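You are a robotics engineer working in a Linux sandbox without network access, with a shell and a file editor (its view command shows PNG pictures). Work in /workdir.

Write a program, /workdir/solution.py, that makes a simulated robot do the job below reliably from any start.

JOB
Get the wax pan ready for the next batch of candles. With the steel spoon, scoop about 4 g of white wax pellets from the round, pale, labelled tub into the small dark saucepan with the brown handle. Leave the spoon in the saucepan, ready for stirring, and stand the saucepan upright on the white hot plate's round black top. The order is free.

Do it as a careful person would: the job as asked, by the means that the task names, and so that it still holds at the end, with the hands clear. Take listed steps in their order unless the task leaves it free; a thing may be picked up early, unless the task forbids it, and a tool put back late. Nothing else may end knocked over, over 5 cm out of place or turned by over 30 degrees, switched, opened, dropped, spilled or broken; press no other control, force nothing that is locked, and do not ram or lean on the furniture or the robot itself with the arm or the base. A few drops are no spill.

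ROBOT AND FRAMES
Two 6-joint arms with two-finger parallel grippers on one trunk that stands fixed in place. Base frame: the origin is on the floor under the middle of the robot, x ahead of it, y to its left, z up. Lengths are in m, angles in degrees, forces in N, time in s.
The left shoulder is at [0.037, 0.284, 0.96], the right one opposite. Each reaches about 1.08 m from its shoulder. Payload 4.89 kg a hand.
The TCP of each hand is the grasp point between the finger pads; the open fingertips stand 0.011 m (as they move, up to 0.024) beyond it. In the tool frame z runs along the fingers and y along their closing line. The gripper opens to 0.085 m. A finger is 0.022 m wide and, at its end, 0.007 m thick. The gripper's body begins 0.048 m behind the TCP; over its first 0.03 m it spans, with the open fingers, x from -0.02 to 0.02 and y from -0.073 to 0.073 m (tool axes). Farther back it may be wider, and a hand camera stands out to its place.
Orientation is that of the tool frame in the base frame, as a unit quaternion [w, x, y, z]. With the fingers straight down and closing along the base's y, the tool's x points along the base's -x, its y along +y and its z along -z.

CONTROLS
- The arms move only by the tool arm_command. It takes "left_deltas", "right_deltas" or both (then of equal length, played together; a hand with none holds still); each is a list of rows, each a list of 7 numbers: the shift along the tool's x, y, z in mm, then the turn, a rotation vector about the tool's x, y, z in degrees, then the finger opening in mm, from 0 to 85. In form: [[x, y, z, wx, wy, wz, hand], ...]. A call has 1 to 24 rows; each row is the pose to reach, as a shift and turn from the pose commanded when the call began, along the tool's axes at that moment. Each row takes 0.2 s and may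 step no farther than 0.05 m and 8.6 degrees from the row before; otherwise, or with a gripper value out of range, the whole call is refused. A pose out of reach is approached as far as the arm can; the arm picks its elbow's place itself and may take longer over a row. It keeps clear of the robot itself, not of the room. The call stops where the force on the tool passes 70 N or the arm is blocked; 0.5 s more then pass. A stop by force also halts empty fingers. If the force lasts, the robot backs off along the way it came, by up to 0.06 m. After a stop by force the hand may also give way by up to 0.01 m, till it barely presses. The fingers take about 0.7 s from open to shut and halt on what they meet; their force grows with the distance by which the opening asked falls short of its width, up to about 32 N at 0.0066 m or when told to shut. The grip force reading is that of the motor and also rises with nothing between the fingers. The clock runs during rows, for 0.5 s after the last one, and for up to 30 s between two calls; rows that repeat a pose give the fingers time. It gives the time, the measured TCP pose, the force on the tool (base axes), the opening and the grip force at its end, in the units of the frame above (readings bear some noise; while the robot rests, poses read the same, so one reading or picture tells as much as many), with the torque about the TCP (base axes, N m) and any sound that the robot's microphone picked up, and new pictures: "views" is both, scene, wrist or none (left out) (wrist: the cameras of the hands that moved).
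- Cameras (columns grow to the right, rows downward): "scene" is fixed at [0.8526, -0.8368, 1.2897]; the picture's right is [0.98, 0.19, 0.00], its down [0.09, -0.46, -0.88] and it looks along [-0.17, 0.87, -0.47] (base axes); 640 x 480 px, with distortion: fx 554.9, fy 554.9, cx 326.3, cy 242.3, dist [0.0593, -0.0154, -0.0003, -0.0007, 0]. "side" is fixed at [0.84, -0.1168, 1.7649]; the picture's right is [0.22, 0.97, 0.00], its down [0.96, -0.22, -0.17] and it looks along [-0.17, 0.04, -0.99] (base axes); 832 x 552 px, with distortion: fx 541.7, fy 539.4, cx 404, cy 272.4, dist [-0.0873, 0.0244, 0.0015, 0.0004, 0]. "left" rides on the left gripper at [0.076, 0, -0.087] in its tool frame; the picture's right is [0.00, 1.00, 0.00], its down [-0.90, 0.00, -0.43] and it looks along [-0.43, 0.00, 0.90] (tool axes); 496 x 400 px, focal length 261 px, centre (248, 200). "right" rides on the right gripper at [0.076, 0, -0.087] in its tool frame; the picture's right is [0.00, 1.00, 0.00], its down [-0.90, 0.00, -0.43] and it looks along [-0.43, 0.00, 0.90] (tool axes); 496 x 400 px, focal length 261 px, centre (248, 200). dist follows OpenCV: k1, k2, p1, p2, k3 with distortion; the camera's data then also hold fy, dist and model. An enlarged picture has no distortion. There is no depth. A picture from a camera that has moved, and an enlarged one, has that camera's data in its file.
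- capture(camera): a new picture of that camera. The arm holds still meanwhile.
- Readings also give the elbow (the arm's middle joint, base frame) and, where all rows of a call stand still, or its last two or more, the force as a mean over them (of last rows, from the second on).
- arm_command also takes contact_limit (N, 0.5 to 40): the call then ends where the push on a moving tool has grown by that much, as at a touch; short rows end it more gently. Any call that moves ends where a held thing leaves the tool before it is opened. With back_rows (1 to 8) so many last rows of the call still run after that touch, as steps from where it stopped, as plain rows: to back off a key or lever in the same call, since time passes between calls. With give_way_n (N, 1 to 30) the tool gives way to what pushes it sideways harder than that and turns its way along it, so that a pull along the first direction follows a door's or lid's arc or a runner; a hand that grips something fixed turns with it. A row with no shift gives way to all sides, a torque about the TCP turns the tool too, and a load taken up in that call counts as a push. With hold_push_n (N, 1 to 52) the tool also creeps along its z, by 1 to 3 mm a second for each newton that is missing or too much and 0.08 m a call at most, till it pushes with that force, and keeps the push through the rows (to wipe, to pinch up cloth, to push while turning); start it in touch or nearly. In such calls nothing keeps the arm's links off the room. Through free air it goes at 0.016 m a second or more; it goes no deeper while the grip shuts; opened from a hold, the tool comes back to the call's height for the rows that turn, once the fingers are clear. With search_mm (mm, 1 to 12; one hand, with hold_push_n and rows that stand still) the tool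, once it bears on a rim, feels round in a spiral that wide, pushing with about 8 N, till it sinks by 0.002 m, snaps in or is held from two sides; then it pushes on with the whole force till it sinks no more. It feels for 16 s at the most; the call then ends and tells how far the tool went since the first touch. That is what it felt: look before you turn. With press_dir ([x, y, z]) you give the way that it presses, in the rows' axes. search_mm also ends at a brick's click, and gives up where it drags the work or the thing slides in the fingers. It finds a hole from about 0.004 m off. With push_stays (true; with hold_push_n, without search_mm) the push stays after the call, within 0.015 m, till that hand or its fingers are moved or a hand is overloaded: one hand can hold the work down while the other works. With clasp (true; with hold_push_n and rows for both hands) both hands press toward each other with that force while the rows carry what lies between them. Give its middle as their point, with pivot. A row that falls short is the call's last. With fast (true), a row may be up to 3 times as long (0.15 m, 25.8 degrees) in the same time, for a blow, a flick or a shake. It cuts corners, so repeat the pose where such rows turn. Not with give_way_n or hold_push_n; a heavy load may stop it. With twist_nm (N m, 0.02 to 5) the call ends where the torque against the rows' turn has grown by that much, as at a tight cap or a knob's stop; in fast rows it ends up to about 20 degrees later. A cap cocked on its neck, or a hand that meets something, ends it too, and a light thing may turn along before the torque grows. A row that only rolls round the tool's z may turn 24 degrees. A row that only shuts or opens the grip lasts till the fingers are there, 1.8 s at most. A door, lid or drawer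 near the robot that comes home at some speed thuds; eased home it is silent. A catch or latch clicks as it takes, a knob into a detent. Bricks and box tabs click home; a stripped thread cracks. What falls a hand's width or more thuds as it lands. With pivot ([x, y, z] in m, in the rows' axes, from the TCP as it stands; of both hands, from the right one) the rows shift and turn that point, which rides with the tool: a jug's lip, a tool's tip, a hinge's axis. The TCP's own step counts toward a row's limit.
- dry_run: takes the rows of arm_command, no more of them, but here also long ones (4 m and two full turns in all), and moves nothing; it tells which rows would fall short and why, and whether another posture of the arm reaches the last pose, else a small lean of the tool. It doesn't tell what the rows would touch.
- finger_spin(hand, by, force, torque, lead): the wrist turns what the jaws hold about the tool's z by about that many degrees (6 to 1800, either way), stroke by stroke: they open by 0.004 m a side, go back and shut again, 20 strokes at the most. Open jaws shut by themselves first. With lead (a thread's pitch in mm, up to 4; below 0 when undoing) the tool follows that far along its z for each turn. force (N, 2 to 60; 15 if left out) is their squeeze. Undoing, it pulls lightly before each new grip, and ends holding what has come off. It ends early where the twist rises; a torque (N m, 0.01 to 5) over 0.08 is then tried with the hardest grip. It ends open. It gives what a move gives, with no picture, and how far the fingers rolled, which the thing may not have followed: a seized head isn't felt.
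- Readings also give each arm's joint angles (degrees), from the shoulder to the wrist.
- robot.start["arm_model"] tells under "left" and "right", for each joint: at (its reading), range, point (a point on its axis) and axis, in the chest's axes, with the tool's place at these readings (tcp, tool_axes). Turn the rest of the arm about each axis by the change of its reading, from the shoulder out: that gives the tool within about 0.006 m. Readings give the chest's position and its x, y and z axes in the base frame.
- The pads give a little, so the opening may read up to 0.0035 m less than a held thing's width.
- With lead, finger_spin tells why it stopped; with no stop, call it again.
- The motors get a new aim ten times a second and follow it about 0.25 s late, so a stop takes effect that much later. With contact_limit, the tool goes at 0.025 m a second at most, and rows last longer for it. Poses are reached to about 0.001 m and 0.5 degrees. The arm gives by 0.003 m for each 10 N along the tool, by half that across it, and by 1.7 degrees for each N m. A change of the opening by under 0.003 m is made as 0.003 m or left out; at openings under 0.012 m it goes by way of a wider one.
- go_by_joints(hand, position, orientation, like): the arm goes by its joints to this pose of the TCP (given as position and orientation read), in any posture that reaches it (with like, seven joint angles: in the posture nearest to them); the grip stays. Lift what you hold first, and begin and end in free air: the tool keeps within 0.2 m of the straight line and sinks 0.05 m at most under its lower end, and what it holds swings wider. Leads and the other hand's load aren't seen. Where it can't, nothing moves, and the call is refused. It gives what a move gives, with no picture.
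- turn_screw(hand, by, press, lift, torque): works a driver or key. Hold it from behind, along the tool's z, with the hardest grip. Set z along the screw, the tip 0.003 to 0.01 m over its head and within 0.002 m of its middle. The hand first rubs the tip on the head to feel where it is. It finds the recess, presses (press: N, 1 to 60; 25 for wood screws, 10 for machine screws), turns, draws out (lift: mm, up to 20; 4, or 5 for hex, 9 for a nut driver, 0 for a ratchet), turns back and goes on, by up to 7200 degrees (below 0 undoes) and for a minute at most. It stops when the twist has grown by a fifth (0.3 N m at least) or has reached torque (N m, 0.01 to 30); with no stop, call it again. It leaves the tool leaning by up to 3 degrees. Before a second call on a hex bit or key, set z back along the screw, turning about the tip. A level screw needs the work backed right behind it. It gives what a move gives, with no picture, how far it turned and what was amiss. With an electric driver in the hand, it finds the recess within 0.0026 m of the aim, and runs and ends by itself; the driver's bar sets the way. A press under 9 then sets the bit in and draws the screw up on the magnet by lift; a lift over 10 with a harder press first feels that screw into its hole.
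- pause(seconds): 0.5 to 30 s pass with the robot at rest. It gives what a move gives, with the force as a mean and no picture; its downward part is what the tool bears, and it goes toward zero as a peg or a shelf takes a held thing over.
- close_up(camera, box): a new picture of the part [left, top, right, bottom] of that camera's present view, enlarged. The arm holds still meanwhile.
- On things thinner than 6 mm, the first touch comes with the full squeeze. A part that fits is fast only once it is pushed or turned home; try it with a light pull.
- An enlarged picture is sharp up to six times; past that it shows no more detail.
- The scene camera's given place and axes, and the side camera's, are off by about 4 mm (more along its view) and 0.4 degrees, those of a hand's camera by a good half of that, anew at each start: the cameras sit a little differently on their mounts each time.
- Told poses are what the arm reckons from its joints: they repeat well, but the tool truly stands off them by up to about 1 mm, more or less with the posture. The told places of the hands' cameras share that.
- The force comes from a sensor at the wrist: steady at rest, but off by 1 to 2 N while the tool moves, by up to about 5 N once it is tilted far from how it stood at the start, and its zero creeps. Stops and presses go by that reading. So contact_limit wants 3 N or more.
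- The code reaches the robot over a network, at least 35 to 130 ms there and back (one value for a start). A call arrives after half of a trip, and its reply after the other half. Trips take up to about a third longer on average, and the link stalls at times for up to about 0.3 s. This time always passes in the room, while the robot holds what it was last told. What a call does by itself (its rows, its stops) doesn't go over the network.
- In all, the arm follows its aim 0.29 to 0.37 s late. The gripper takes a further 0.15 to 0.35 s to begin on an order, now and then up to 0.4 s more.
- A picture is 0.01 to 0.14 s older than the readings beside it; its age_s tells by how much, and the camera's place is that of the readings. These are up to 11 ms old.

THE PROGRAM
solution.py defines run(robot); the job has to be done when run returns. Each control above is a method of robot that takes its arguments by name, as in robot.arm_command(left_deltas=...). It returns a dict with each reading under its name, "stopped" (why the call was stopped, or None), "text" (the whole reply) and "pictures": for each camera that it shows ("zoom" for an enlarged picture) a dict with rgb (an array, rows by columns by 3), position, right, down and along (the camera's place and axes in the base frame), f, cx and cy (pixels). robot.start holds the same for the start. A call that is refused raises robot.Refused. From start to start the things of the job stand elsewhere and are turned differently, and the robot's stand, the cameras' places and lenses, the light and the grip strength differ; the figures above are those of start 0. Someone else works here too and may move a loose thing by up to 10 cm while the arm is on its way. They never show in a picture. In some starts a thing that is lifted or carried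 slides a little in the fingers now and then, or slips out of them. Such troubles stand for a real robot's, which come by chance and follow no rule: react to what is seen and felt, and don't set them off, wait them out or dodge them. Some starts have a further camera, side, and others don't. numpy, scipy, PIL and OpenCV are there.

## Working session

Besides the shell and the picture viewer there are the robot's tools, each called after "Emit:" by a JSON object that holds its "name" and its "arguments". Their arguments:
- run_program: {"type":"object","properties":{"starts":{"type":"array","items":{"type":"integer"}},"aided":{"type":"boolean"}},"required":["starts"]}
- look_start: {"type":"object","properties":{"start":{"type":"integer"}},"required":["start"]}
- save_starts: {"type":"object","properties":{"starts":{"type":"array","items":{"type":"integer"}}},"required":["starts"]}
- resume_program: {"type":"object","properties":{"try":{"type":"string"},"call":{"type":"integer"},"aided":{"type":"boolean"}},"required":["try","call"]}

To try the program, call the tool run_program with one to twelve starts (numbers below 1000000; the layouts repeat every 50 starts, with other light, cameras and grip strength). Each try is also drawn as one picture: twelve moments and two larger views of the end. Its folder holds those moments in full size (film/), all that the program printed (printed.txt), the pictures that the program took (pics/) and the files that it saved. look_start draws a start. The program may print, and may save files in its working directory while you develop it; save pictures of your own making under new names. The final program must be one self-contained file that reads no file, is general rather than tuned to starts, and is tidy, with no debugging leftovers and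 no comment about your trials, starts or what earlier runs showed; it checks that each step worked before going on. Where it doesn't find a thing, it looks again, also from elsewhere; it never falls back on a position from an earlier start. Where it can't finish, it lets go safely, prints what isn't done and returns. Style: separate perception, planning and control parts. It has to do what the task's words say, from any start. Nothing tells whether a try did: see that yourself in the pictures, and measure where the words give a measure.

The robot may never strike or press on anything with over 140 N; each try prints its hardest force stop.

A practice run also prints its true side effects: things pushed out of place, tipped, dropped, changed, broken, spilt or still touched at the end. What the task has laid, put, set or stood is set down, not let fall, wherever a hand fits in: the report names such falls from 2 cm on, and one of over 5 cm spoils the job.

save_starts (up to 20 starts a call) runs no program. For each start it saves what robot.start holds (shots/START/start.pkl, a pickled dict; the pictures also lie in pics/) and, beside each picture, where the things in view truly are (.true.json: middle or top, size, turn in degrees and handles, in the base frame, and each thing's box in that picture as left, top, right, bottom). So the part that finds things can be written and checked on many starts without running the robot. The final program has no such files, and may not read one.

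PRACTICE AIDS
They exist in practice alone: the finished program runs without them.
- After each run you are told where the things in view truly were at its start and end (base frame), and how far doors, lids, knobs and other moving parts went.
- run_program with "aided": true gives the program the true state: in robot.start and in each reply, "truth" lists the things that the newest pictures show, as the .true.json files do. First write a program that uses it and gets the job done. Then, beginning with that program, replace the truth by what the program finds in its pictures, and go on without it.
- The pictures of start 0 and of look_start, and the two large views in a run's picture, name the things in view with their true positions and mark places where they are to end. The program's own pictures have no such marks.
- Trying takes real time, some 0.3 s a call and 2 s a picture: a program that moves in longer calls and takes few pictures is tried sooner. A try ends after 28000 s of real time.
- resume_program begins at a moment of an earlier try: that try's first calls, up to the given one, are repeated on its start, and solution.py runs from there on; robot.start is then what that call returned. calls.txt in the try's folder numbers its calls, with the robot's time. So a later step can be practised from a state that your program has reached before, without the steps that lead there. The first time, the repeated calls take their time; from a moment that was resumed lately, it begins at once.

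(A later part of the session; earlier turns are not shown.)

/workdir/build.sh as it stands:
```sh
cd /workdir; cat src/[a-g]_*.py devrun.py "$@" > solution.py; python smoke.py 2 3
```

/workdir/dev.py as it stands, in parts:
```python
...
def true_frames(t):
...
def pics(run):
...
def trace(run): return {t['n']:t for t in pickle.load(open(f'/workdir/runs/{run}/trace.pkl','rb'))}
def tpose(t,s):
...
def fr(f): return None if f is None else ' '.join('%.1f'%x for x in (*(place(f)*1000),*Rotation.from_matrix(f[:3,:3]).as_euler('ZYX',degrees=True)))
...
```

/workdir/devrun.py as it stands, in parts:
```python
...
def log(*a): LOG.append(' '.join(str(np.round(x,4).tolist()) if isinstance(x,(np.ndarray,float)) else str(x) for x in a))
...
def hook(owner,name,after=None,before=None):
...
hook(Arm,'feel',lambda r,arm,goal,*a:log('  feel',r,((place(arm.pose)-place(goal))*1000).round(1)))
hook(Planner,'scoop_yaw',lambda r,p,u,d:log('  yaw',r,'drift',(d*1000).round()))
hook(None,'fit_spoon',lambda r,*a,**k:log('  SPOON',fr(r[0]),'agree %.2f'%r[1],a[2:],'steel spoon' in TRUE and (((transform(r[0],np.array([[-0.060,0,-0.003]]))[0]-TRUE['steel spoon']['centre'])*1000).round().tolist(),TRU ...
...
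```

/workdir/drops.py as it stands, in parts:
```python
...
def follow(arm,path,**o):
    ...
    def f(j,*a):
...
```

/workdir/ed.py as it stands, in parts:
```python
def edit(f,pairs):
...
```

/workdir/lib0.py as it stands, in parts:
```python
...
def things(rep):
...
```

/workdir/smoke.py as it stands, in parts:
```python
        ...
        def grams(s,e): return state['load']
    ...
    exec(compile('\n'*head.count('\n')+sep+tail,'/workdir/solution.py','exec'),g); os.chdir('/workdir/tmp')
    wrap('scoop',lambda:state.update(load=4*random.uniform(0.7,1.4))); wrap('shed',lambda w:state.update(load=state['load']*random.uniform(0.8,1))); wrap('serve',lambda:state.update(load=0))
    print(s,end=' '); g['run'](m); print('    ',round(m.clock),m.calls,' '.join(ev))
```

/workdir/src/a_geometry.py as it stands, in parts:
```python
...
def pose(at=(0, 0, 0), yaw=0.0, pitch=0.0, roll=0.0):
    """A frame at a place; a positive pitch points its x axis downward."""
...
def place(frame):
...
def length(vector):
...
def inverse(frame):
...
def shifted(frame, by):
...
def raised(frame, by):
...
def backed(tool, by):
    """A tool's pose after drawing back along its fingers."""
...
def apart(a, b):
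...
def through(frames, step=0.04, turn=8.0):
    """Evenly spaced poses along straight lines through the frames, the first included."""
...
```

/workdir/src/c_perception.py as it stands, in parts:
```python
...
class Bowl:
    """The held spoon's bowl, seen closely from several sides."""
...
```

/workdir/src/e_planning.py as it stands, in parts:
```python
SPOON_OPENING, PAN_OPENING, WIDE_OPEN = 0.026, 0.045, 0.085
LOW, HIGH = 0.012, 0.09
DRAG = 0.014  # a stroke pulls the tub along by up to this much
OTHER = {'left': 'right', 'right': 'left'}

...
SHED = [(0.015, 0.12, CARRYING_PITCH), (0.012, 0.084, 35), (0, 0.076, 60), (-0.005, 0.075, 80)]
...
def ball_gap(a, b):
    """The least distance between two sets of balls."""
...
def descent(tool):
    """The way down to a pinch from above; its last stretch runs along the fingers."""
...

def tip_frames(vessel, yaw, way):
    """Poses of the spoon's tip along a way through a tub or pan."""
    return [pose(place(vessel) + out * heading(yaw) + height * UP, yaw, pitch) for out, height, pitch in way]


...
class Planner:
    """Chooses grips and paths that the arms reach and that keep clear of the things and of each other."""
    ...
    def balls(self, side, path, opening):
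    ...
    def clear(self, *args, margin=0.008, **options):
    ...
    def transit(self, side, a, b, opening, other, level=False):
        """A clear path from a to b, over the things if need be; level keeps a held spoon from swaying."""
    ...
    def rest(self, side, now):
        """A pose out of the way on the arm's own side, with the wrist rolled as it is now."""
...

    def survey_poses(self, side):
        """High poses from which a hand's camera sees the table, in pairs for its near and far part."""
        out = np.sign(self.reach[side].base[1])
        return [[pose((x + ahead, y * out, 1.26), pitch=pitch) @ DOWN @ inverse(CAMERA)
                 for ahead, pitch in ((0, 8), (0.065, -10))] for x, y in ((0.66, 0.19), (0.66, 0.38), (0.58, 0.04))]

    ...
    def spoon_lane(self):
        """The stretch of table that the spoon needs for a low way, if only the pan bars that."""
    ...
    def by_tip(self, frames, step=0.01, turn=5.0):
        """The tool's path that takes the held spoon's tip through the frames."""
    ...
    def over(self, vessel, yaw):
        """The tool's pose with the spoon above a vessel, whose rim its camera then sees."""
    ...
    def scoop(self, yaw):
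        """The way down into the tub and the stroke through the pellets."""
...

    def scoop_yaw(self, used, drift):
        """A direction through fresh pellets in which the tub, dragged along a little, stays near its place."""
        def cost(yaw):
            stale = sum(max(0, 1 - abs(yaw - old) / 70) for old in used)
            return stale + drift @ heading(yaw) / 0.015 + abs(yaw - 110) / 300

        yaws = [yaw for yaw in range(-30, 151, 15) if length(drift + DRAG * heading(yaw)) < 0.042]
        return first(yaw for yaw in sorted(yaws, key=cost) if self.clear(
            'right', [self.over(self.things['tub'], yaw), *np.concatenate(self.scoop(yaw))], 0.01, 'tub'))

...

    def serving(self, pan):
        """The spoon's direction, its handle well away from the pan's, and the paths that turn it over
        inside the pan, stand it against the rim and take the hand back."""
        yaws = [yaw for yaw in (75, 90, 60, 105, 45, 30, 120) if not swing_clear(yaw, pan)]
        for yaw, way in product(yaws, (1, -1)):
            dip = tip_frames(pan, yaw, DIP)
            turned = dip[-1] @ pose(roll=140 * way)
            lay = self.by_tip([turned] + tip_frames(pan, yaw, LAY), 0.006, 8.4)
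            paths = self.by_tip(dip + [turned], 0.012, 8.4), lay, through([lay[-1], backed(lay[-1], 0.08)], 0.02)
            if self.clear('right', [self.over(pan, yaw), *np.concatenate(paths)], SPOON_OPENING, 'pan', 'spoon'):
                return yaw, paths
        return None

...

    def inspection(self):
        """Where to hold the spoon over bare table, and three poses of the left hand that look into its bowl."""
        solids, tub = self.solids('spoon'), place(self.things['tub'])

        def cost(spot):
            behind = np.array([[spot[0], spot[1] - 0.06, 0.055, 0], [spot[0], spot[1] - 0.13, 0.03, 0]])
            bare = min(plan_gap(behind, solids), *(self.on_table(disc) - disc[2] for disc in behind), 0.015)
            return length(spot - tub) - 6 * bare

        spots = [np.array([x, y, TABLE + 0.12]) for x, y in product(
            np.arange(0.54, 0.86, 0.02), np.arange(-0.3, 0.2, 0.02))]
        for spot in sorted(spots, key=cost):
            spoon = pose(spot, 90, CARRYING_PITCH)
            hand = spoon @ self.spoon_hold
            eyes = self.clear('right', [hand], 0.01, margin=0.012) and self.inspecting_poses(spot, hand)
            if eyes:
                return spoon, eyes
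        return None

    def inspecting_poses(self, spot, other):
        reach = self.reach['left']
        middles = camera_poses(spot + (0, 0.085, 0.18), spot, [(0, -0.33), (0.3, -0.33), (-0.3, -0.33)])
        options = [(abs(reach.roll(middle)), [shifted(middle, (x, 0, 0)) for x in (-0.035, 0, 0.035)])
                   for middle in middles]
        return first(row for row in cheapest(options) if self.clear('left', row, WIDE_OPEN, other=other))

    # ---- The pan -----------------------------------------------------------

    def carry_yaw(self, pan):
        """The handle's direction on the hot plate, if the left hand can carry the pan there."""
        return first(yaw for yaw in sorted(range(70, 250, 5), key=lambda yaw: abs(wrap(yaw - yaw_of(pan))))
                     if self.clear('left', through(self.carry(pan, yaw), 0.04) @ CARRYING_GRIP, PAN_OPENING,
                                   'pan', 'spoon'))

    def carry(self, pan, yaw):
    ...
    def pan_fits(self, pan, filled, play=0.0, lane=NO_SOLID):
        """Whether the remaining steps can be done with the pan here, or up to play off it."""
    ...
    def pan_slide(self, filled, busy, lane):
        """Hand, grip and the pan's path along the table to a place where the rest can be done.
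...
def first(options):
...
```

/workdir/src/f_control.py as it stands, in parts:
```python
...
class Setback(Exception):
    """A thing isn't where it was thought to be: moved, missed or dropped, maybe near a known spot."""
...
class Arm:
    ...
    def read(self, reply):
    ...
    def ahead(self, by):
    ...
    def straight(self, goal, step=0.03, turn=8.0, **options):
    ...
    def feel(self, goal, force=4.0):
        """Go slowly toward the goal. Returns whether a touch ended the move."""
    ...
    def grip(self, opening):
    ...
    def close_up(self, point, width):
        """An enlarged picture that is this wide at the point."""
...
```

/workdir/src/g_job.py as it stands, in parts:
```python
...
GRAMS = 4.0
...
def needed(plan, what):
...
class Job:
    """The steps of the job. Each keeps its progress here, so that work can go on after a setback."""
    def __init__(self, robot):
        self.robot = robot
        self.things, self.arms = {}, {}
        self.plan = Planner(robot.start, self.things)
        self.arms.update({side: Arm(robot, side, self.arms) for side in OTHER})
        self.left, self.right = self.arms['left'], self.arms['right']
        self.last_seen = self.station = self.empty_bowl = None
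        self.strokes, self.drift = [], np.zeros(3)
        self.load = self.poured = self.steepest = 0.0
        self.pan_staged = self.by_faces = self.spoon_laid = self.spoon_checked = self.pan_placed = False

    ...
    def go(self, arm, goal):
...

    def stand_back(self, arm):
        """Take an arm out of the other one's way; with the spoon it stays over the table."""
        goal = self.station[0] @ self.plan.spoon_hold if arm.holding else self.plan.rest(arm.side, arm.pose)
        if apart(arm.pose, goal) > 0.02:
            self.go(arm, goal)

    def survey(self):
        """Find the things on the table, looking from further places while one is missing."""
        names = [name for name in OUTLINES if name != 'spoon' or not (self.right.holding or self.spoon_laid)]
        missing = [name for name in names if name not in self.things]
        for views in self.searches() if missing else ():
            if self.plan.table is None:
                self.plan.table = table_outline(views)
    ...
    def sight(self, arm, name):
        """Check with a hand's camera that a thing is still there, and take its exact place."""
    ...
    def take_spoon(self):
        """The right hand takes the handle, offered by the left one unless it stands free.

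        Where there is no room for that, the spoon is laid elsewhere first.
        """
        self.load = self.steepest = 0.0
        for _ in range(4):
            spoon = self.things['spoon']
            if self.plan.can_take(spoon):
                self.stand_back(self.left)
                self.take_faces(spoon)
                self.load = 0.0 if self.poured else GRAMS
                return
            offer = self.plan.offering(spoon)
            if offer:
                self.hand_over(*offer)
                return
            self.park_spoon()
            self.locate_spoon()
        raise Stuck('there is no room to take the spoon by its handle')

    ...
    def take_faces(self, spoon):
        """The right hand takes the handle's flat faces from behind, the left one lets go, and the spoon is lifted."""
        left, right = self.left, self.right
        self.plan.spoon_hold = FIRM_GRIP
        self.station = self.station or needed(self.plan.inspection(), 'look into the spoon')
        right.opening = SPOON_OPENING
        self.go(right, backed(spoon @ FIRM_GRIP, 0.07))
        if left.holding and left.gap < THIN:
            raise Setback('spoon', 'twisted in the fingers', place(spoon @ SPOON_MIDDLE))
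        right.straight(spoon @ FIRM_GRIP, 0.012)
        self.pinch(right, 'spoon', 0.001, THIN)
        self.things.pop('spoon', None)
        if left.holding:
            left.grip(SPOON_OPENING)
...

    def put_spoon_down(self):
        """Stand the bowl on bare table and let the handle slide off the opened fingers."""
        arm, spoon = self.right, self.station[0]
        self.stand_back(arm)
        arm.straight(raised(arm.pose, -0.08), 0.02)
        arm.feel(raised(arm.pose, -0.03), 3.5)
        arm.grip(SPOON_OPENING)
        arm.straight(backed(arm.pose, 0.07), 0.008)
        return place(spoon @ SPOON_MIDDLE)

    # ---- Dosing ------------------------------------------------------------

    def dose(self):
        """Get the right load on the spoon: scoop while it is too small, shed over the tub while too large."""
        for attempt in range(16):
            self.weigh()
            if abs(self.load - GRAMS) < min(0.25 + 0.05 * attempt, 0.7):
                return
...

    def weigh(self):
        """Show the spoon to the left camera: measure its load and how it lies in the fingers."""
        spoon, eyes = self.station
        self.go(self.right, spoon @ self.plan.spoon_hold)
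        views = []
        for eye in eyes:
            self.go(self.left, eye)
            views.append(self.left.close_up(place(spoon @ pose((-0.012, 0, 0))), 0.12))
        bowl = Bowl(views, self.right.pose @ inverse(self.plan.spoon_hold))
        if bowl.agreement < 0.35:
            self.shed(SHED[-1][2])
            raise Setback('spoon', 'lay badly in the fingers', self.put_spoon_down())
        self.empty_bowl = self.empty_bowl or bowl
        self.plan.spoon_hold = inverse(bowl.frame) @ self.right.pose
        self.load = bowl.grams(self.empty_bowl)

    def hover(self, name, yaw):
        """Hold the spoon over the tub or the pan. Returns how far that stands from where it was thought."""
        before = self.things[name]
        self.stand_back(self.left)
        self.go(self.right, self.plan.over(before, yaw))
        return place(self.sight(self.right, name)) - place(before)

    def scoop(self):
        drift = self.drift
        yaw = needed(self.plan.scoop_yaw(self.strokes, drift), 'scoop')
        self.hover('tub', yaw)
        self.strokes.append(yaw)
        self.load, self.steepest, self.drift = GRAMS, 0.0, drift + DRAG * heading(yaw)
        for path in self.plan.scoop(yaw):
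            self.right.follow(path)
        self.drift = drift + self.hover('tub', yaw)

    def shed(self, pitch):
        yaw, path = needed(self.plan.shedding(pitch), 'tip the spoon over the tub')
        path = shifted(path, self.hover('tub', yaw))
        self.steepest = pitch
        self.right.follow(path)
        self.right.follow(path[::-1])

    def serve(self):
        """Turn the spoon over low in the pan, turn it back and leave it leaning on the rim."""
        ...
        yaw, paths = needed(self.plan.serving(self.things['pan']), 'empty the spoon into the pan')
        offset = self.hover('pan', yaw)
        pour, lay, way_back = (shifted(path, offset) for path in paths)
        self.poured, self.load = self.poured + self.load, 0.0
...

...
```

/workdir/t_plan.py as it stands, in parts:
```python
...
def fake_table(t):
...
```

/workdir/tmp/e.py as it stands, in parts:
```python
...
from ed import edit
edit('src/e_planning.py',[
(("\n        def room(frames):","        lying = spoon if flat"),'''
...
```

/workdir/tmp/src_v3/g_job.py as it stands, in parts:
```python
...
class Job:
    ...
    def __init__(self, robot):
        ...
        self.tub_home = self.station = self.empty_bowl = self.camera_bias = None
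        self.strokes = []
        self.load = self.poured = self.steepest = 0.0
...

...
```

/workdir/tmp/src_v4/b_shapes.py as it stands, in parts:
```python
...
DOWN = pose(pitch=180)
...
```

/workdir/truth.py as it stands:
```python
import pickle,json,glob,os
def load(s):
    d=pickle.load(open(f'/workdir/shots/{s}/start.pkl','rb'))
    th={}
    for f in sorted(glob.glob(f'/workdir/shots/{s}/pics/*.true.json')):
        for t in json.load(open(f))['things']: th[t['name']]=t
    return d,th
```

View /workdir/tmp/v.png

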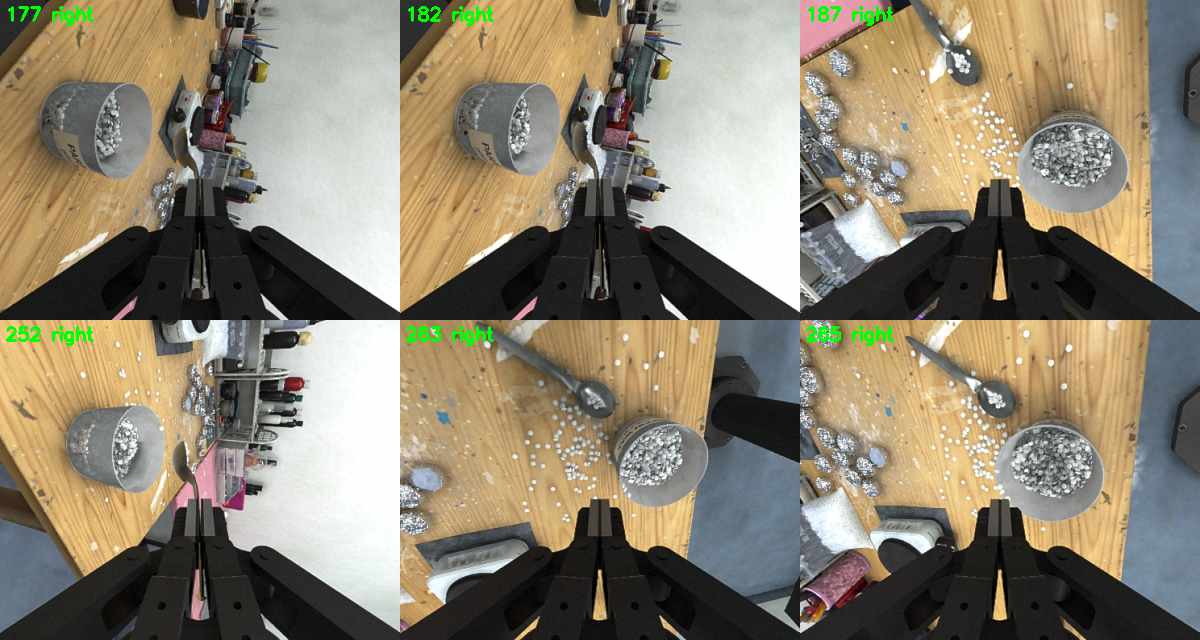

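```bash
cd /workdir && cat > t.py <<'E'
from dev import *
T=trace('032_start1'); d,t=load(1); th=true_frames(t); del th['spoon']; P=Planner(d,{'tub':th['tub']})
for n in range(48,66):
    if n in T and T[n]['hand']:
        s=T[n]['hand'][0]; f=tpose(T[n],s); b=P.balls(s,f[None],T[n][s+'_opening'])[0]
        g=np.hypot(np.maximum(length(b[:,:2]-th['tub'][:2,3])-.056,0),np.maximum(b[:,2]-.835,0))-b[:,3]
        print(n,T[n]['clock'],s[0],fr(f),'gap %.0f ball %d'%(g.min()*1000,g.argmin()),np.round(T[n][s+'_contact_force'],1),T[n].get('sound'))
p=pics('032_start29')[-1]['truth']; print(p['wax pan'],p['wax pellet tub'])
E
python t.py; ls runs/032_start1/film; sed -n 23,45p runs/032_start1/log.txt | grep "SPOON\|\["| cut -c1-120
```

```text
49 95.5 r 517.7 -587.1 1100.9 20.0 -0.1 -179.9 gap 415 ball 7 [-0.5  0.   0.5] None
50 101.8 l 748.5 -43.6 876.0 89.9 -0.2 -170.5 gap 154 ball 6 [0.3 0.4 0.7] None
52 103.6 l 744.1 -44.6 800.3 89.9 -0.2 -170.5 gap 106 ball 6 [0.6 0.1 0.7] None
53 105.6 l 743.1 -45.0 787.0 89.9 -0.2 -170.5 gap 100 ball 6 [0.7 0.2 1.3] None
54 107.4 l 742.1 -45.2 788.2 90.4 0.4 -170.1 gap 102 ball 6 [ 0.3 -0.1  0.2] None
55 108.9 l 742.1 -45.2 787.6 90.4 0.4 -170.1 gap 102 ball 6 [ 0.4 -0.1  0.2] None
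56 111.7 l 738.9 -27.0 826.2 90.3 35.6 -179.4 gap 172 ball 0 [-0.5  0.9  0.4] None
57 117.0 r 739.3 -164.3 879.5 179.8 -0.1 115.8 gap 9 ball 11 [ 0.2  1.2 -0.6] None
58 118.9 r 739.2 -101.5 850.5 179.9 0.2 115.6 gap 11 ball 12 [-0.6  2.   1.1] None
59 120.4 r 739.2 -101.6 850.2 179.8 0.0 115.2 gap 10 ball 12 [ 0.3  1.5 -1.5] None
60 121.9 l 738.9 -27.2 826.2 90.3 35.4 -179.4 gap 171 ball 0 [-0.3  0.9  0.7] None
61 123.3 l 739.7 7.1 874.7 90.3 35.4 -179.4 gap 208 ball 0 [-0.6  0.9  1. ] None
62 127.0 l 521.0 589.3 1099.4 139.8 0.2 -179.8 gap 842 ball 13 [-0.1 -0.9 -0.3] None
63 129.1 r 739.2 -101.4 950.1 179.8 0.1 115.1 gap 85 ball 11 [ 0.1  1.  -1.3] None
64 131.2 r 640.4 -289.4 929.2 179.8 -0.3 107.6 gap 102 ball 10 [ 0.5  1.8 -1. ] None
65 135.5 l 674.0 -148.2 981.3 146.5 7.1 -175.4 gap 156 ball 7 [-0.3  0.2 -0.1] None
{'name': 'wax pan', 'centre': [0.966, 0.179, 0.858], 'size': [0.213, 0.098, 0.066], 'yaw': 110.0, 'tilt': 0, 'foot_top_z': [0.825, 0.892], 'handles': [[0.946, 0.233, 0.876]]} {'name': 'wax pellet tub', 'centre': [0.772, -0.041, 0.798], 'size': [0.112, 0.109, 0.075], 'yaw': 128.0, 'tilt': 0, 'foot_top_z': [0.76, 0.835]}
00_0s.png
01_39s.png
02_54s.png
03_71s.png
04_89s.png
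05_102s.png
06_123s.png
07_143s.png
08_178s.png
09_210s.png
10_239s.png
11_276s.png
  feel True [1.7, 0.3, 6.2]
  feel True [-0.2, 0.1, 0.3]
[42 t=84 r=248] locate_spoon
  SPOON 740.2 -0.1 771.7 89.8 -0.1 9.6 agree 0.87 () ([1.0, 1.0, 1.0], 11)
[48 t=89 r=263] hand_over
[48 t=89 r=263] pinch_edges
  track spoon agree 0.89 [-0.1, -0.5, 0.0] true [2.1, 0.4, 0.2]
  feel True [1.6, -0.4, 6.9]
[56 t=111 r=313] take_faces
  [70] WEIGH 0.00 agree 0.92 642.0 -178.9 880.5 89.9 26.9 -0.9
[70 t=137 r=402] scoop
  yaw 105 drift [0.0, 0.0, 0.0]
  track tub agree 0.89 [8.8, -21.5, 0.0] true [-0.9, -0.7, 0.0]
  track tub agree 0.87 [-3.9, 15.6, 0.0] true [-0.8, -1.1, 0.0]
  [85] WEIGH 3.32 agree 0.70 641.1 -182.6 880.8 90.9 26.8 0.7
[85 t=167 r=524] scoop
  yaw -15 drift [-4.0, 16.0, 0.0]
  track tub agree 0.72 [1.3, 1.2, 0.0] true [0.5, 0.2, 0.0]
```

```bash
cd /workdir && cat > yields.py <<'E'
import glob,re,sys
for d in sorted(sum([glob.glob(f'runs/{r}_start*') for r in sys.argv[1:]],[])):
    o=[];cur=None
    for l in open(d+'/log.txt'):
        w=l.split()
        if w[:1]==['yaw']: cur='y'+w[1]; dr=None
        elif w[:1]==['pitch']: cur='s%.0f'%float(w[1]); dr=None
        elif w[:2]==['track','tub'] and 'None' not in l.split('true')[0]: v=eval(re.search(r'\[.*?\]',l).group()); dr=(v[0]**2+v[1]**2)**.5
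        elif 'WEIGH' in l and cur: o.append(f"{cur}{'/%.0f'%dr if cur[0]=='y' and dr is not None else ''}={w[2]}"); cur=None
    if o: print(d[5:].replace('_start',':'),*o)
E
python yields.py 028 029 030 031 032; head -c 1500 t_heap.py
```

```text
028:1 y105/8=4.51 s47=3.97
028:11 y105/3=3.23 y30/12=1.00
028:12 y105/1=4.97 s53=3.43
028:13 y105/2=4.23
028:14 y105/1=2.78
028:15 y105/3=3.15 y30/4=0.91
028:17 y105/4=4.32
028:3 y105/6=2.91 y30/21=2.67 s76=0.68
028:6 y105/1=2.72
028:7 y105/2=3.69
029:0 y105/13=4.60 s44=4.20
029:1 y105/8=4.61 s44=3.70
029:2 y105/9=4.68 s44=3.84
029:5 y105/7=5.05 s45=3.73
030:12 y105/10=4.08
030:13 y105/12=4.19
030:14 y105/15=3.60 y0/19=3.97
030:15 y105/14=3.47
030:16 y105/0=4.05
030:2 y105/10=3.91
030:53 y105/12=4.10
030:54 y105/15=3.79
030:57 y105/15=5.08 s45=3.96
030:58 y105/3=5.11 s45=4.27
030:59 y105/16=3.45 y0/13=2.37 y135/15=3.85
030:6 y105/10=4.10
031:0 y105/1=3.63 y-30/9=4.53 s43=4.27
031:1 y105/13=4.20
031:12 y105/1=0.74 y-15/0=4.14
031:2 y105/14=2.69 y-30/13=2.42 y45/11=2.70 y105/4=4.39
031:28 y105/14=5.47 s46=3.44 y-15/2=4.46 s43=4.56 s47=4.33
031:3 y105/8=5.63 s47=3.76
031:5 y105/11=4.39 s43=4.32
031:54 y105/10=5.21 s46=4.20
032:1 y105/16=3.32 y-15/11=2.74 y45/16=3.25 y-15/15=2.59
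032:13 y105=0.00 y105/7=4.41 s43=3.90 y-15/14=3.50 y135/11=4.90 s45=3.27 y45/14=0.00 y135/14=1.80 y-15/16=1.20 y135=0.00 y135/17=1.61 y-15/16=0.78
032:15 y105/12=4.53 s43=4.05
032:18 y105/6=5.08 s45=4.61 s49=3.72
032:2 y105/5=4.54 s43=3.72
032:24 y105/9=4.34 s43=4.26
032:29 y105/15=3.98
032:30 y105/11=3.83
032:31 y105/4=4.67 s44=3.80
032:34 y105/13=3.65 y-15/10=3.54 y45/15=5.04 s45=4.86 s49=4.53 s53=4.16
032:35 y105/11=3.68 y-15/17=3.11 y105/13=3.44 y-15/13=3.44 y60/14=3.89
032:6 y105/9=3.93
from dev import *
HEAP_STEP=0.0004
HEAP=np.stack(np.meshgrid(np.arange(-0.027,0.0301,HEAP_STEP),np.arange(-0.025,0.0251,HEAP_STEP),0,indexing='ij'),-1)[:,:,0]
RHO=length(HEAP[...,:2]/(BOWL_LENGTH/2,BOWL_WIDTH/2))
FLOOR=-BOWL_DEPTH*np.maximum(1-RHO**2,0)
def sweep(views,spoon):
    depths=np.arange(0,0.024,0.0005)
    shades=[blur(np.log(v.light),0.8) for v in views]
    detail=[s-blur(s,5) for s in shades]
    costs=[];en=[]
    for d in depths:
        pts=transform(spoon,HEAP+(FLOOR+d)[...,None]*UP)
        a=np.array([v.sample(im,pts) for v,im in zip(views,detail)])
        e=blur((a**2).mean(0),3)
        costs.append(blur(a.var(0),3)/(e+1e-5)); en.append(e)
    costs=np.array(costs); k=costs.argmin(0)
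    return depths[k],costs.min(0),np.take_along_axis(np.array(en),k[None],0)[0]**.5
if __name__=='__main__':
    rows=[]
    for r,B in (('021_start4',(0.74,-0.28,0.885)),('022_start4',(0.74,-0.22,0.885)),('023_start4',(0.74,-0.22,0.885))):
        ps=[p['pic'] for p in pics(r) if p['cam']=='zoom']; vs=[View(p,False) for p in ps]
        t=time.time(); sp,su=fit_outline(vs,spoon_outline(-0.07),pose(B,90),(8,8,8,5,5,5)); 
        print(np.round((place(sp)-B)*1000,1),Rotation.from_matrix(sp[:3,:3]).as_euler('ZYX',degrees=True).round(1),su,time.time()-t)
        for it in range(2):
            for v in vs:
                f,_=fit_outline([v],spoon_outline(-0.04),sp,(1,1,0,0,0,0)); v.eye=v.eye-(place(f)-place(sp)); print('   off',((place(f)-place(sp))*1000).round(2),round(_,2))
```

```bash
cd /workdir && python - <<'E'
import cv2,numpy as np,glob
f=sorted(glob.glob('runs/032_start1/film/*.png'))[1:7]
ims=[cv2.resize(cv2.imread(x)[120:400,140:500],None,fx=1.1,fy=1.1) for x in f]
cv2.imwrite('tmp/v.png',np.vstack([np.hstack(ims[:3]),np.hstack(ims[3:])]))
E
```

```text
(no output)
```

View /workdir/tmp/v.png

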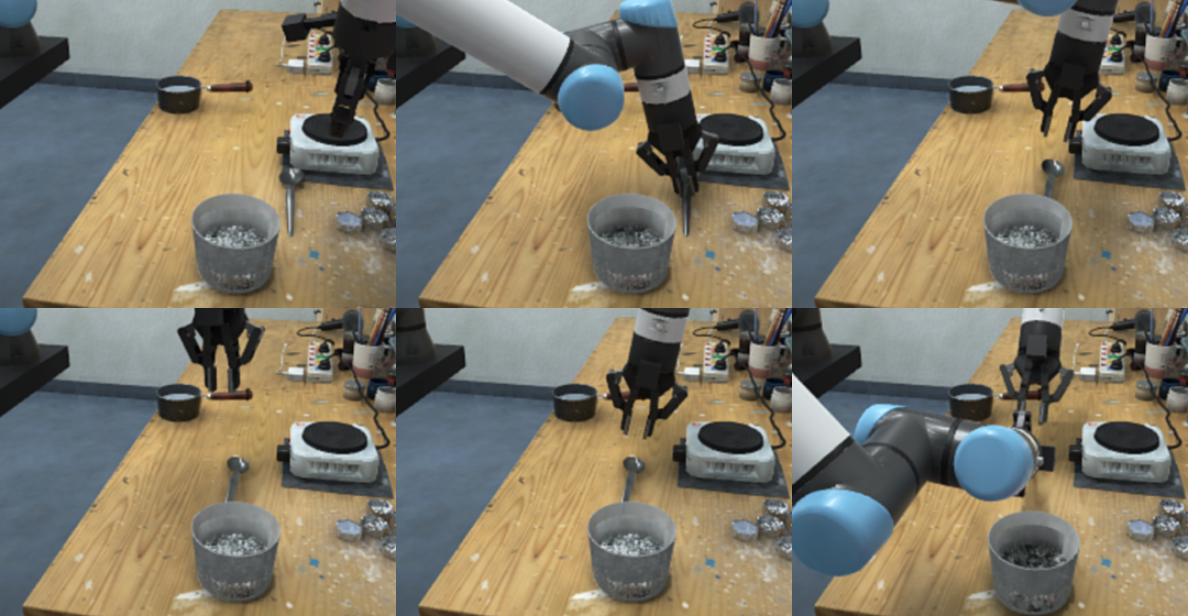

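```bash
cd /workdir && cat > t.py <<'E'
from dev import *
T=trace('032_start1'); d,t=load(1); th=true_frames(t); del th['spoon']; P=Planner(d,th)
a,b=tpose(T[56],'right'),tpose(T[57],'right')
path=P.transit('right',a,b,0.026,tpose(T[56],'left')); print(len(path))
B=P.balls('right',path,0.026)
for f,b in list(zip(path,B))[-7:]:
    g=np.hypot(np.maximum(length(b[:,:2]-th['tub'][:2,3])-.056,0),np.maximum(b[:,2]-.835,0))-b[:,3]
    print(fr(f),[(int(i),int(g[i]*1000),(b[i,:3]*1000).astype(int).tolist()) for i in np.argsort(g)[:2]])
E
python t.py; cat runs/032_start1/pics/*.true.json 2>/dev/null | head -c 300; python - <<'E'
import sys; sys.path.insert(0,'/workdir')
from dev import *
for p in pics('032_start1'):
    if 44<=p['call']<=73: print(p['call'],p['truth']['wax pellet tub']['centre'],end=' ')
E
```

```text
24
681.6 -274.7 937.2 149.0 -30.4 139.8 [(7, 85, [670, -276, 922]), (8, 96, [668, -292, 934])]
691.2 -256.3 927.6 155.9 -27.1 134.3 [(7, 71, [681, -258, 912]), (8, 80, [680, -275, 922])]
700.8 -237.9 918.0 162.1 -23.0 129.3 [(7, 60, [693, -239, 901]), (8, 66, [691, -257, 911])]
710.4 -219.5 908.3 167.5 -18.2 125.0 [(7, 50, [704, -220, 891]), (9, 52, [699, -259, 902])]
720.1 -201.1 898.7 172.2 -12.8 121.4 [(10, 36, [708, -264, 886]), (11, 37, [705, -288, 888])]
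729.7 -182.7 889.1 176.3 -6.7 118.3 [(11, 22, [722, -269, 874]), (10, 22, [723, -245, 872])]
739.3 -164.3 879.5 179.8 -0.1 115.8 [(11, 8, [738, -251, 860]), (10, 10, [739, -226, 860])]
44 [0.767, -0.27, 0.798] 46 [0.767, -0.27, 0.798] 48 [0.767, -0.27, 0.798] 51 [0.767, -0.27, 0.798] 66 [0.777, -0.29, 0.798] 68 [0.777, -0.29, 0.798] 70 [0.777, -0.29, 0.798] 73 [0.777, -0.29, 0.798] 
```

```bash
cd /workdir && cp -r src tmp/src_v5 && cat > t.py <<'E'
from ed import edit
edit('src/e_planning.py',[
("DRAG = 0.014  # a stroke pulls the tub along by up to this much\n",""),
('''def tip_frames''','''# The left tool's pose beside the tub, x along the stroke, where its open fingertips keep the tub from sliding.
BACKSTOP = pose((0.07, 0, 0.04), pitch=45) @ DOWN


def tip_frames'''),
(('    def scoop_yaw','    def serving'),'''    def steadying(self, yaw):
        """The left hand's way down to the side of the tub toward which a stroke pushes it."""
        return through(descent(pose(place(self.things['tub']), yaw) @ BACKSTOP), 0.015)

    def inspecting(self, yaw):
        """Three poses of the left hand that look into the spoon's bowl over the tub."""
        return [pose(place(self.things['tub']), yaw) @ shifted(BACKSTOP, (0.045, aside, 0.15))
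                for aside in (-0.035, 0, 0.035)]

    def scoop_yaw(self, used=()):
        """A direction through fresh pellets that leaves room for both hands."""
        def cost(yaw):
            return sum(max(0, 1 - abs(yaw - old) / 50) for old in used) + abs(yaw - 100) / 300

        def fits(yaw):
            right = np.array([self.over(self.things['tub'], yaw), *np.concatenate(self.scoop(yaw))])
            left = [*self.inspecting(yaw), *self.steadying(yaw)]
            return (self.clear('right', right, 0.01, 'tub')
                    and self.clear('left', left, PAN_OPENING, 'tub', other=right[::3]))

        return first(filter(fits, sorted(range(-30, 151, 10), key=cost)))

    def shedding(self, yaw, pitch):
        """The path that tips the spoon this far over the tub."""
        full = np.array(SHED)
        pitches = np.r_[full[full[:, 2] < pitch, 2], pitch]
        way = np.stack([np.interp(pitches, full[:, 2], column) for column in full.T], -1)
        return self.by_tip(tip_frames(self.things['tub'], yaw, way), 0.01, 4)

'''),
(('    def inspection(self','    # ---- The pan ---'),''),
])
E
python t.py; cat > t2.py <<'E'
from t_plan import *
for s in range(40):
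    d,t=load(s); T=true_frames(t); T['spoon']=T['spoon']@pose(roll=-13.5); P=Planner(d,T); P.table=fake_table(t)
    lane=P.spoon_lane()
    if not P.pan_fits(T['pan'],False,0.012,lane): T['pan']=P.pan_slide(False,None,lane)[2][-1]
    del T['spoon']; o=''
    for y in range(-30,151,10):
        right=np.array([P.over(T['tub'],y),*np.concatenate(P.scoop(y))]); left=[*P.inspecting(y),*P.steadying(y)]
        o+='r' if not P.clear('right',right,0.01,'tub') else 'j' if not P.clear('left',left,PAN_OPENING,'tub','pan','plate') else 'o' if not P.clear('left',left,PAN_OPENING,'tub') else 'x' if not P.clear('left',left,PAN_OPENING,'tub',other=right[::3]) else '.'
    y=P.scoop_yaw()
    print(s,o,y,y and [int(1000*ball_gap(P.balls('right',P.shedding(y,p),0.01).reshape(-1,4),P.balls('left',np.array(P.inspecting(y)),PAN_OPENING).reshape(-1,4))) for p in (55,80)],'%.2f %.2f'%tuple(place(T['tub'])[:2]),end=' | ' if s%2==0 else '\n')
E
python t2.py
```

```text
0 jjjjjjjjjjjj..rrrrr 100 [162, 91] 0.75 -0.34 | 1 jjjjjjjjjjj...rrrrr 100 [162, 91] 0.77 -0.27
2 jjjjjjjjjjj....rrrr 100 [162, 91] 0.70 -0.30 | 3 rjjrrrjjj.......jjr 100 [162, 91] 0.61 -0.26
4 rjjrrrrjj.......jjr 100 [162, 91] 0.61 -0.30 | 5 rrjjjjjjoooooooorrr None None 0.68 -0.04
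6 rrjjjjjj.........rr 100 [162, 91] 0.63 -0.18 | 7 rrjjjjjj........rrr 100 [162, 91] 0.68 -0.02
8 rrjjjjjjjoooooo.rrr 120 [162, 91] 0.71 -0.09 | 9 rrjjjjjjooooo....jr 100 [162, 91] 0.62 -0.10
10 rjjjjjjjjjj....rrrr 100 [162, 91] 0.75 -0.24 | 11 rjjjjjjjjoooooo..rr 120 [162, 91] 0.65 -0.23
12 rjjjjjjjjj......rrr 100 [162, 91] 0.69 -0.28 | 13 rjjrrrrj........jjr 100 [162, 91] 0.59 -0.25
14 rrjjjjjjjooooo..rrr 110 [162, 91] 0.70 -0.02 | 15 jjjjjjjjjjj....rrrr 100 [162, 91] 0.73 -0.28
16 rjjjjjjjjj......rrr 100 [162, 91] 0.67 -0.28 | 17 rrjjjjjjjj.....rrrr 100 [162, 91] 0.76 -0.12
18 rjjrrrrjj.......jjr 100 [162, 91] 0.60 -0.26 | 19 jjjjjjjjjjjj..rrrrr 100 [162, 91] 0.73 -0.40
20 rjjjjjjjjjj...rrrrr 100 [162, 91] 0.79 -0.20 | 21 jjjjjjjjjjj.ooorrrr 80 [162, 91] 0.71 -0.36
22 rrjjjjjjj.......rrr 100 [162, 91] 0.70 -0.15 | 23 rrrjjjj..oooooo..rr 120 [162, 91] 0.63 0.04
24 rrjjjjjjjj......rrr 100 [162, 91] 0.72 -0.11 | 25 rrjjjjjjj.......rrr 100 [162, 91] 0.69 -0.16
26 rjjjjjjjjj......rrr 100 [162, 91] 0.71 -0.23 | 27 rjjjjjjjjj......rrr 100 [162, 91] 0.71 -0.25
28 rjjjjjjjjjj..oorrrr 90 [162, 91] 0.78 -0.18 | 29 rrjjjjjjjj.....rrrr 100 [162, 91] 0.78 -0.06
30 rjjjjjjjjjj....rrrr 100 [162, 91] 0.79 -0.13 | 31 rrjjjjjjjjjo..rrrrr 100 [162, 91] 0.80 -0.06
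32 rjjjjjjjj........rr 100 [162, 91] 0.66 -0.21 | 33 jjjjjjjjjjjjj.rrrrr 100 [162, 91] 0.80 -0.35
34 rrjjjjjjjjoo...rrrr 100 [162, 91] 0.77 -0.07 | 35 rjjjjjjjjjj....rrrr 100 [162, 91] 0.73 -0.26
36 rjjrrrrjj.......jjr 100 [162, 91] 0.61 -0.30 | 37 rjjjrjjjjj......jrr 100 [162, 91] 0.65 -0.31
38 rrjjjjjjj.......rrr 100 [162, 91] 0.69 -0.14 | 39 rjjjrjjjjj......jrr 100 [162, 91] 0.65 -0.31
```

```bash
cd /workdir && cat > t.py <<'E'
from ed import edit
edit('src/g_job.py',[
("self.last_seen = self.station = self.empty_bowl = None","self.last_seen = self.facing = self.empty_bowl = None"),
("self.strokes, self.drift = [], np.zeros(3)","self.strokes = []"),
(('    def stand_back','    def survey'),'''    def stand_back(self, arm):
        """Take an arm out of the other one's way; with the spoon it waits over the tub."""
        if not arm.holding:
            goal = self.plan.rest(arm.side, arm.pose)
        elif 'tub' in self.things and self.facing is not None:
            goal = self.plan.over(self.things['tub'], self.facing)
        else:
            return
        if apart(arm.pose, goal) > 0.02:
            self.go(arm, goal)

'''),
("        self.station = self.empty_bowl = None\n",""),
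("        self.station = self.station or needed(self.plan.inspection(), 'look into the spoon')\n",""),
(('    def put_spoon_down','    # ---- Dosing'),'''    def put_spoon_down(self):
        """Lower the spoon into the tub until it bears on the rim, and let it slide off the opened fingers."""
        arm = self.right
        self.stand_back(arm)
        arm.feel(raised(arm.pose, -0.14), 3.5)
        spot = arm.ahead(0.06)
        arm.grip(SPOON_OPENING)
        arm.straight(backed(arm.pose, 0.07), 0.008)
        return spot

'''),
('''        for attempt in range(16):
''','''        self.facing = self.facing or needed(self.plan.scoop_yaw(), 'scoop')
        self.stand_back(self.left)
        for attempt in range(16):
'''),
(('    def weigh(self','    def serve(self'),'''    def weigh(self):
        """Show the spoon to the left camera over the tub: measure its load and how it lies in the fingers."""
        self.hover('tub', self.facing)
        spoon, views = self.right.pose @ inverse(self.plan.spoon_hold), []
        self.left.opening = PAN_OPENING
        for eye in self.plan.inspecting(self.facing):
            self.go(self.left, eye)
            views.append(self.left.close_up(place(spoon @ pose((-0.012, 0, 0))), 0.12))
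        bowl = Bowl(views, spoon)
        if bowl.agreement < 0.35:
            raise Setback('spoon', 'lay badly in the fingers', self.put_spoon_down())
        self.empty_bowl = self.empty_bowl or bowl
        self.plan.spoon_hold = inverse(bowl.frame) @ self.right.pose
        self.load = bowl.grams(self.empty_bowl)

    def hover(self, name, yaw):
        """Hold the spoon over the tub or the pan. Returns how far that stands from where it was thought."""
        before = self.things[name]
        self.go(self.right, self.plan.over(before, yaw))
        return place(self.sight(self.right, name)) - place(before)

    def scoop(self, yaw):
        self.hover('tub', yaw)
        way_down = self.plan.steadying(self.facing)
        self.go(self.left, way_down[0])
        self.left.follow(way_down)
        self.strokes.append(yaw)
        self.load, self.steepest = GRAMS, 0.0
        for path in self.plan.scoop(yaw):
            self.right.follow(path)
        self.left.follow(way_down[::-1])

    def shed(self, pitch):
        path = self.plan.shedding(self.facing, pitch)
        self.steepest = pitch
        self.right.follow(path)
        self.right.follow(path[::-1])

'''),
("        offset = self.hover('pan', yaw)\n","        self.stand_back(self.left)\n        offset = self.hover('pan', yaw)\n"),
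])
edit('devrun.py',[("hook(Planner,'scoop_yaw',lambda r,p,u,d:log('  yaw',r,'drift',(d*1000).round()))","hook(Job,'scoop',lambda r,j,*a:log('  yaw',j.strokes[-1]))")])
old=open('tmp/src_v5/e_planning.py').read()
i=old.index('    def inspection(self'); j=old.index('    # ---- The pan ---')
open('exp1.py','w').write('\nclass Old:\n'+old[i:j]+'''
Planner.inspection=Old.inspection; Planner.inspecting_poses=Old.inspecting_poses
OLD={}
def old_weigh(j):
    spoon,eyes=OLD.setdefault('st',None) or j.plan.inspection(); OLD['st']=spoon,eyes
    j.left.straight(shifted(j.left.pose,(0,0.08,0.06)),0.04)
    j.go(j.right,spoon@j.plan.spoon_hold); views=[]
    for eye in eyes:
        j.go(j.left,eye); views.append(j.left.close_up(place(spoon@pose((-0.012,0,0))),0.12))
    b=Bowl(views,j.right.pose@inverse(j.plan.spoon_hold)); log('  OLD'); b.grams(OLD.setdefault('e',b))
    j.left.straight(shifted(j.left.pose,(0,0.08,0.06)),0.04)
def dose(j):
    j.facing=j.facing or j.plan.scoop_yaw(); j.stand_back(j.left)
    j.weigh(); old_weigh(j)
    for k,d in enumerate((0,0,-25,0,10)):
        j.scoop(j.facing+d); j.weigh()
        if k in(0,2): old_weigh(j); j.hover('tub',j.facing)
        if k<3: log('  pitch',45+k); j.shed(45+k); j.weigh()
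        if k==1: old_weigh(j)
    print('ok'); raise SystemExit
Job.dose=dose
m2=main
def main(r):
    try: m2(r)
    except SystemExit: pass
''')
E
python t.py; sed -i 's/lambda:state.update(load=4\*/lambda *a:state.update(load=4*/' smoke.py; sed -i 's/if bowl.agreement < 0.35/if bowl.agreement < 0.15/' src/g_job.py; sh build.sh exp1.py; for s in 1 35 34 13 19 9; do python smoke.py $s $((s+1)); done
```

```text
2 ok
     241 140 sc sh sc sh sc sh sc sc
1 ok
     267 140 sc sh sc sh sc sh sc sc
35 ok
     276 149 sc sh sc sh sc sh sc sc
34 ok
     268 142 sc sh sc sh sc sh sc sc
13 ok
     247 139 sc sh sc sh sc sh sc sc
19 Stopping: found no way to move the right arm.
Not done: the pellets in the pan; the spoon in the pan; the pan on the hot plate.
     335 154 sc sh sc sh sc sh sc sc sh
9 ok
     265 141 sc sh sc sh sc sh sc sc
```

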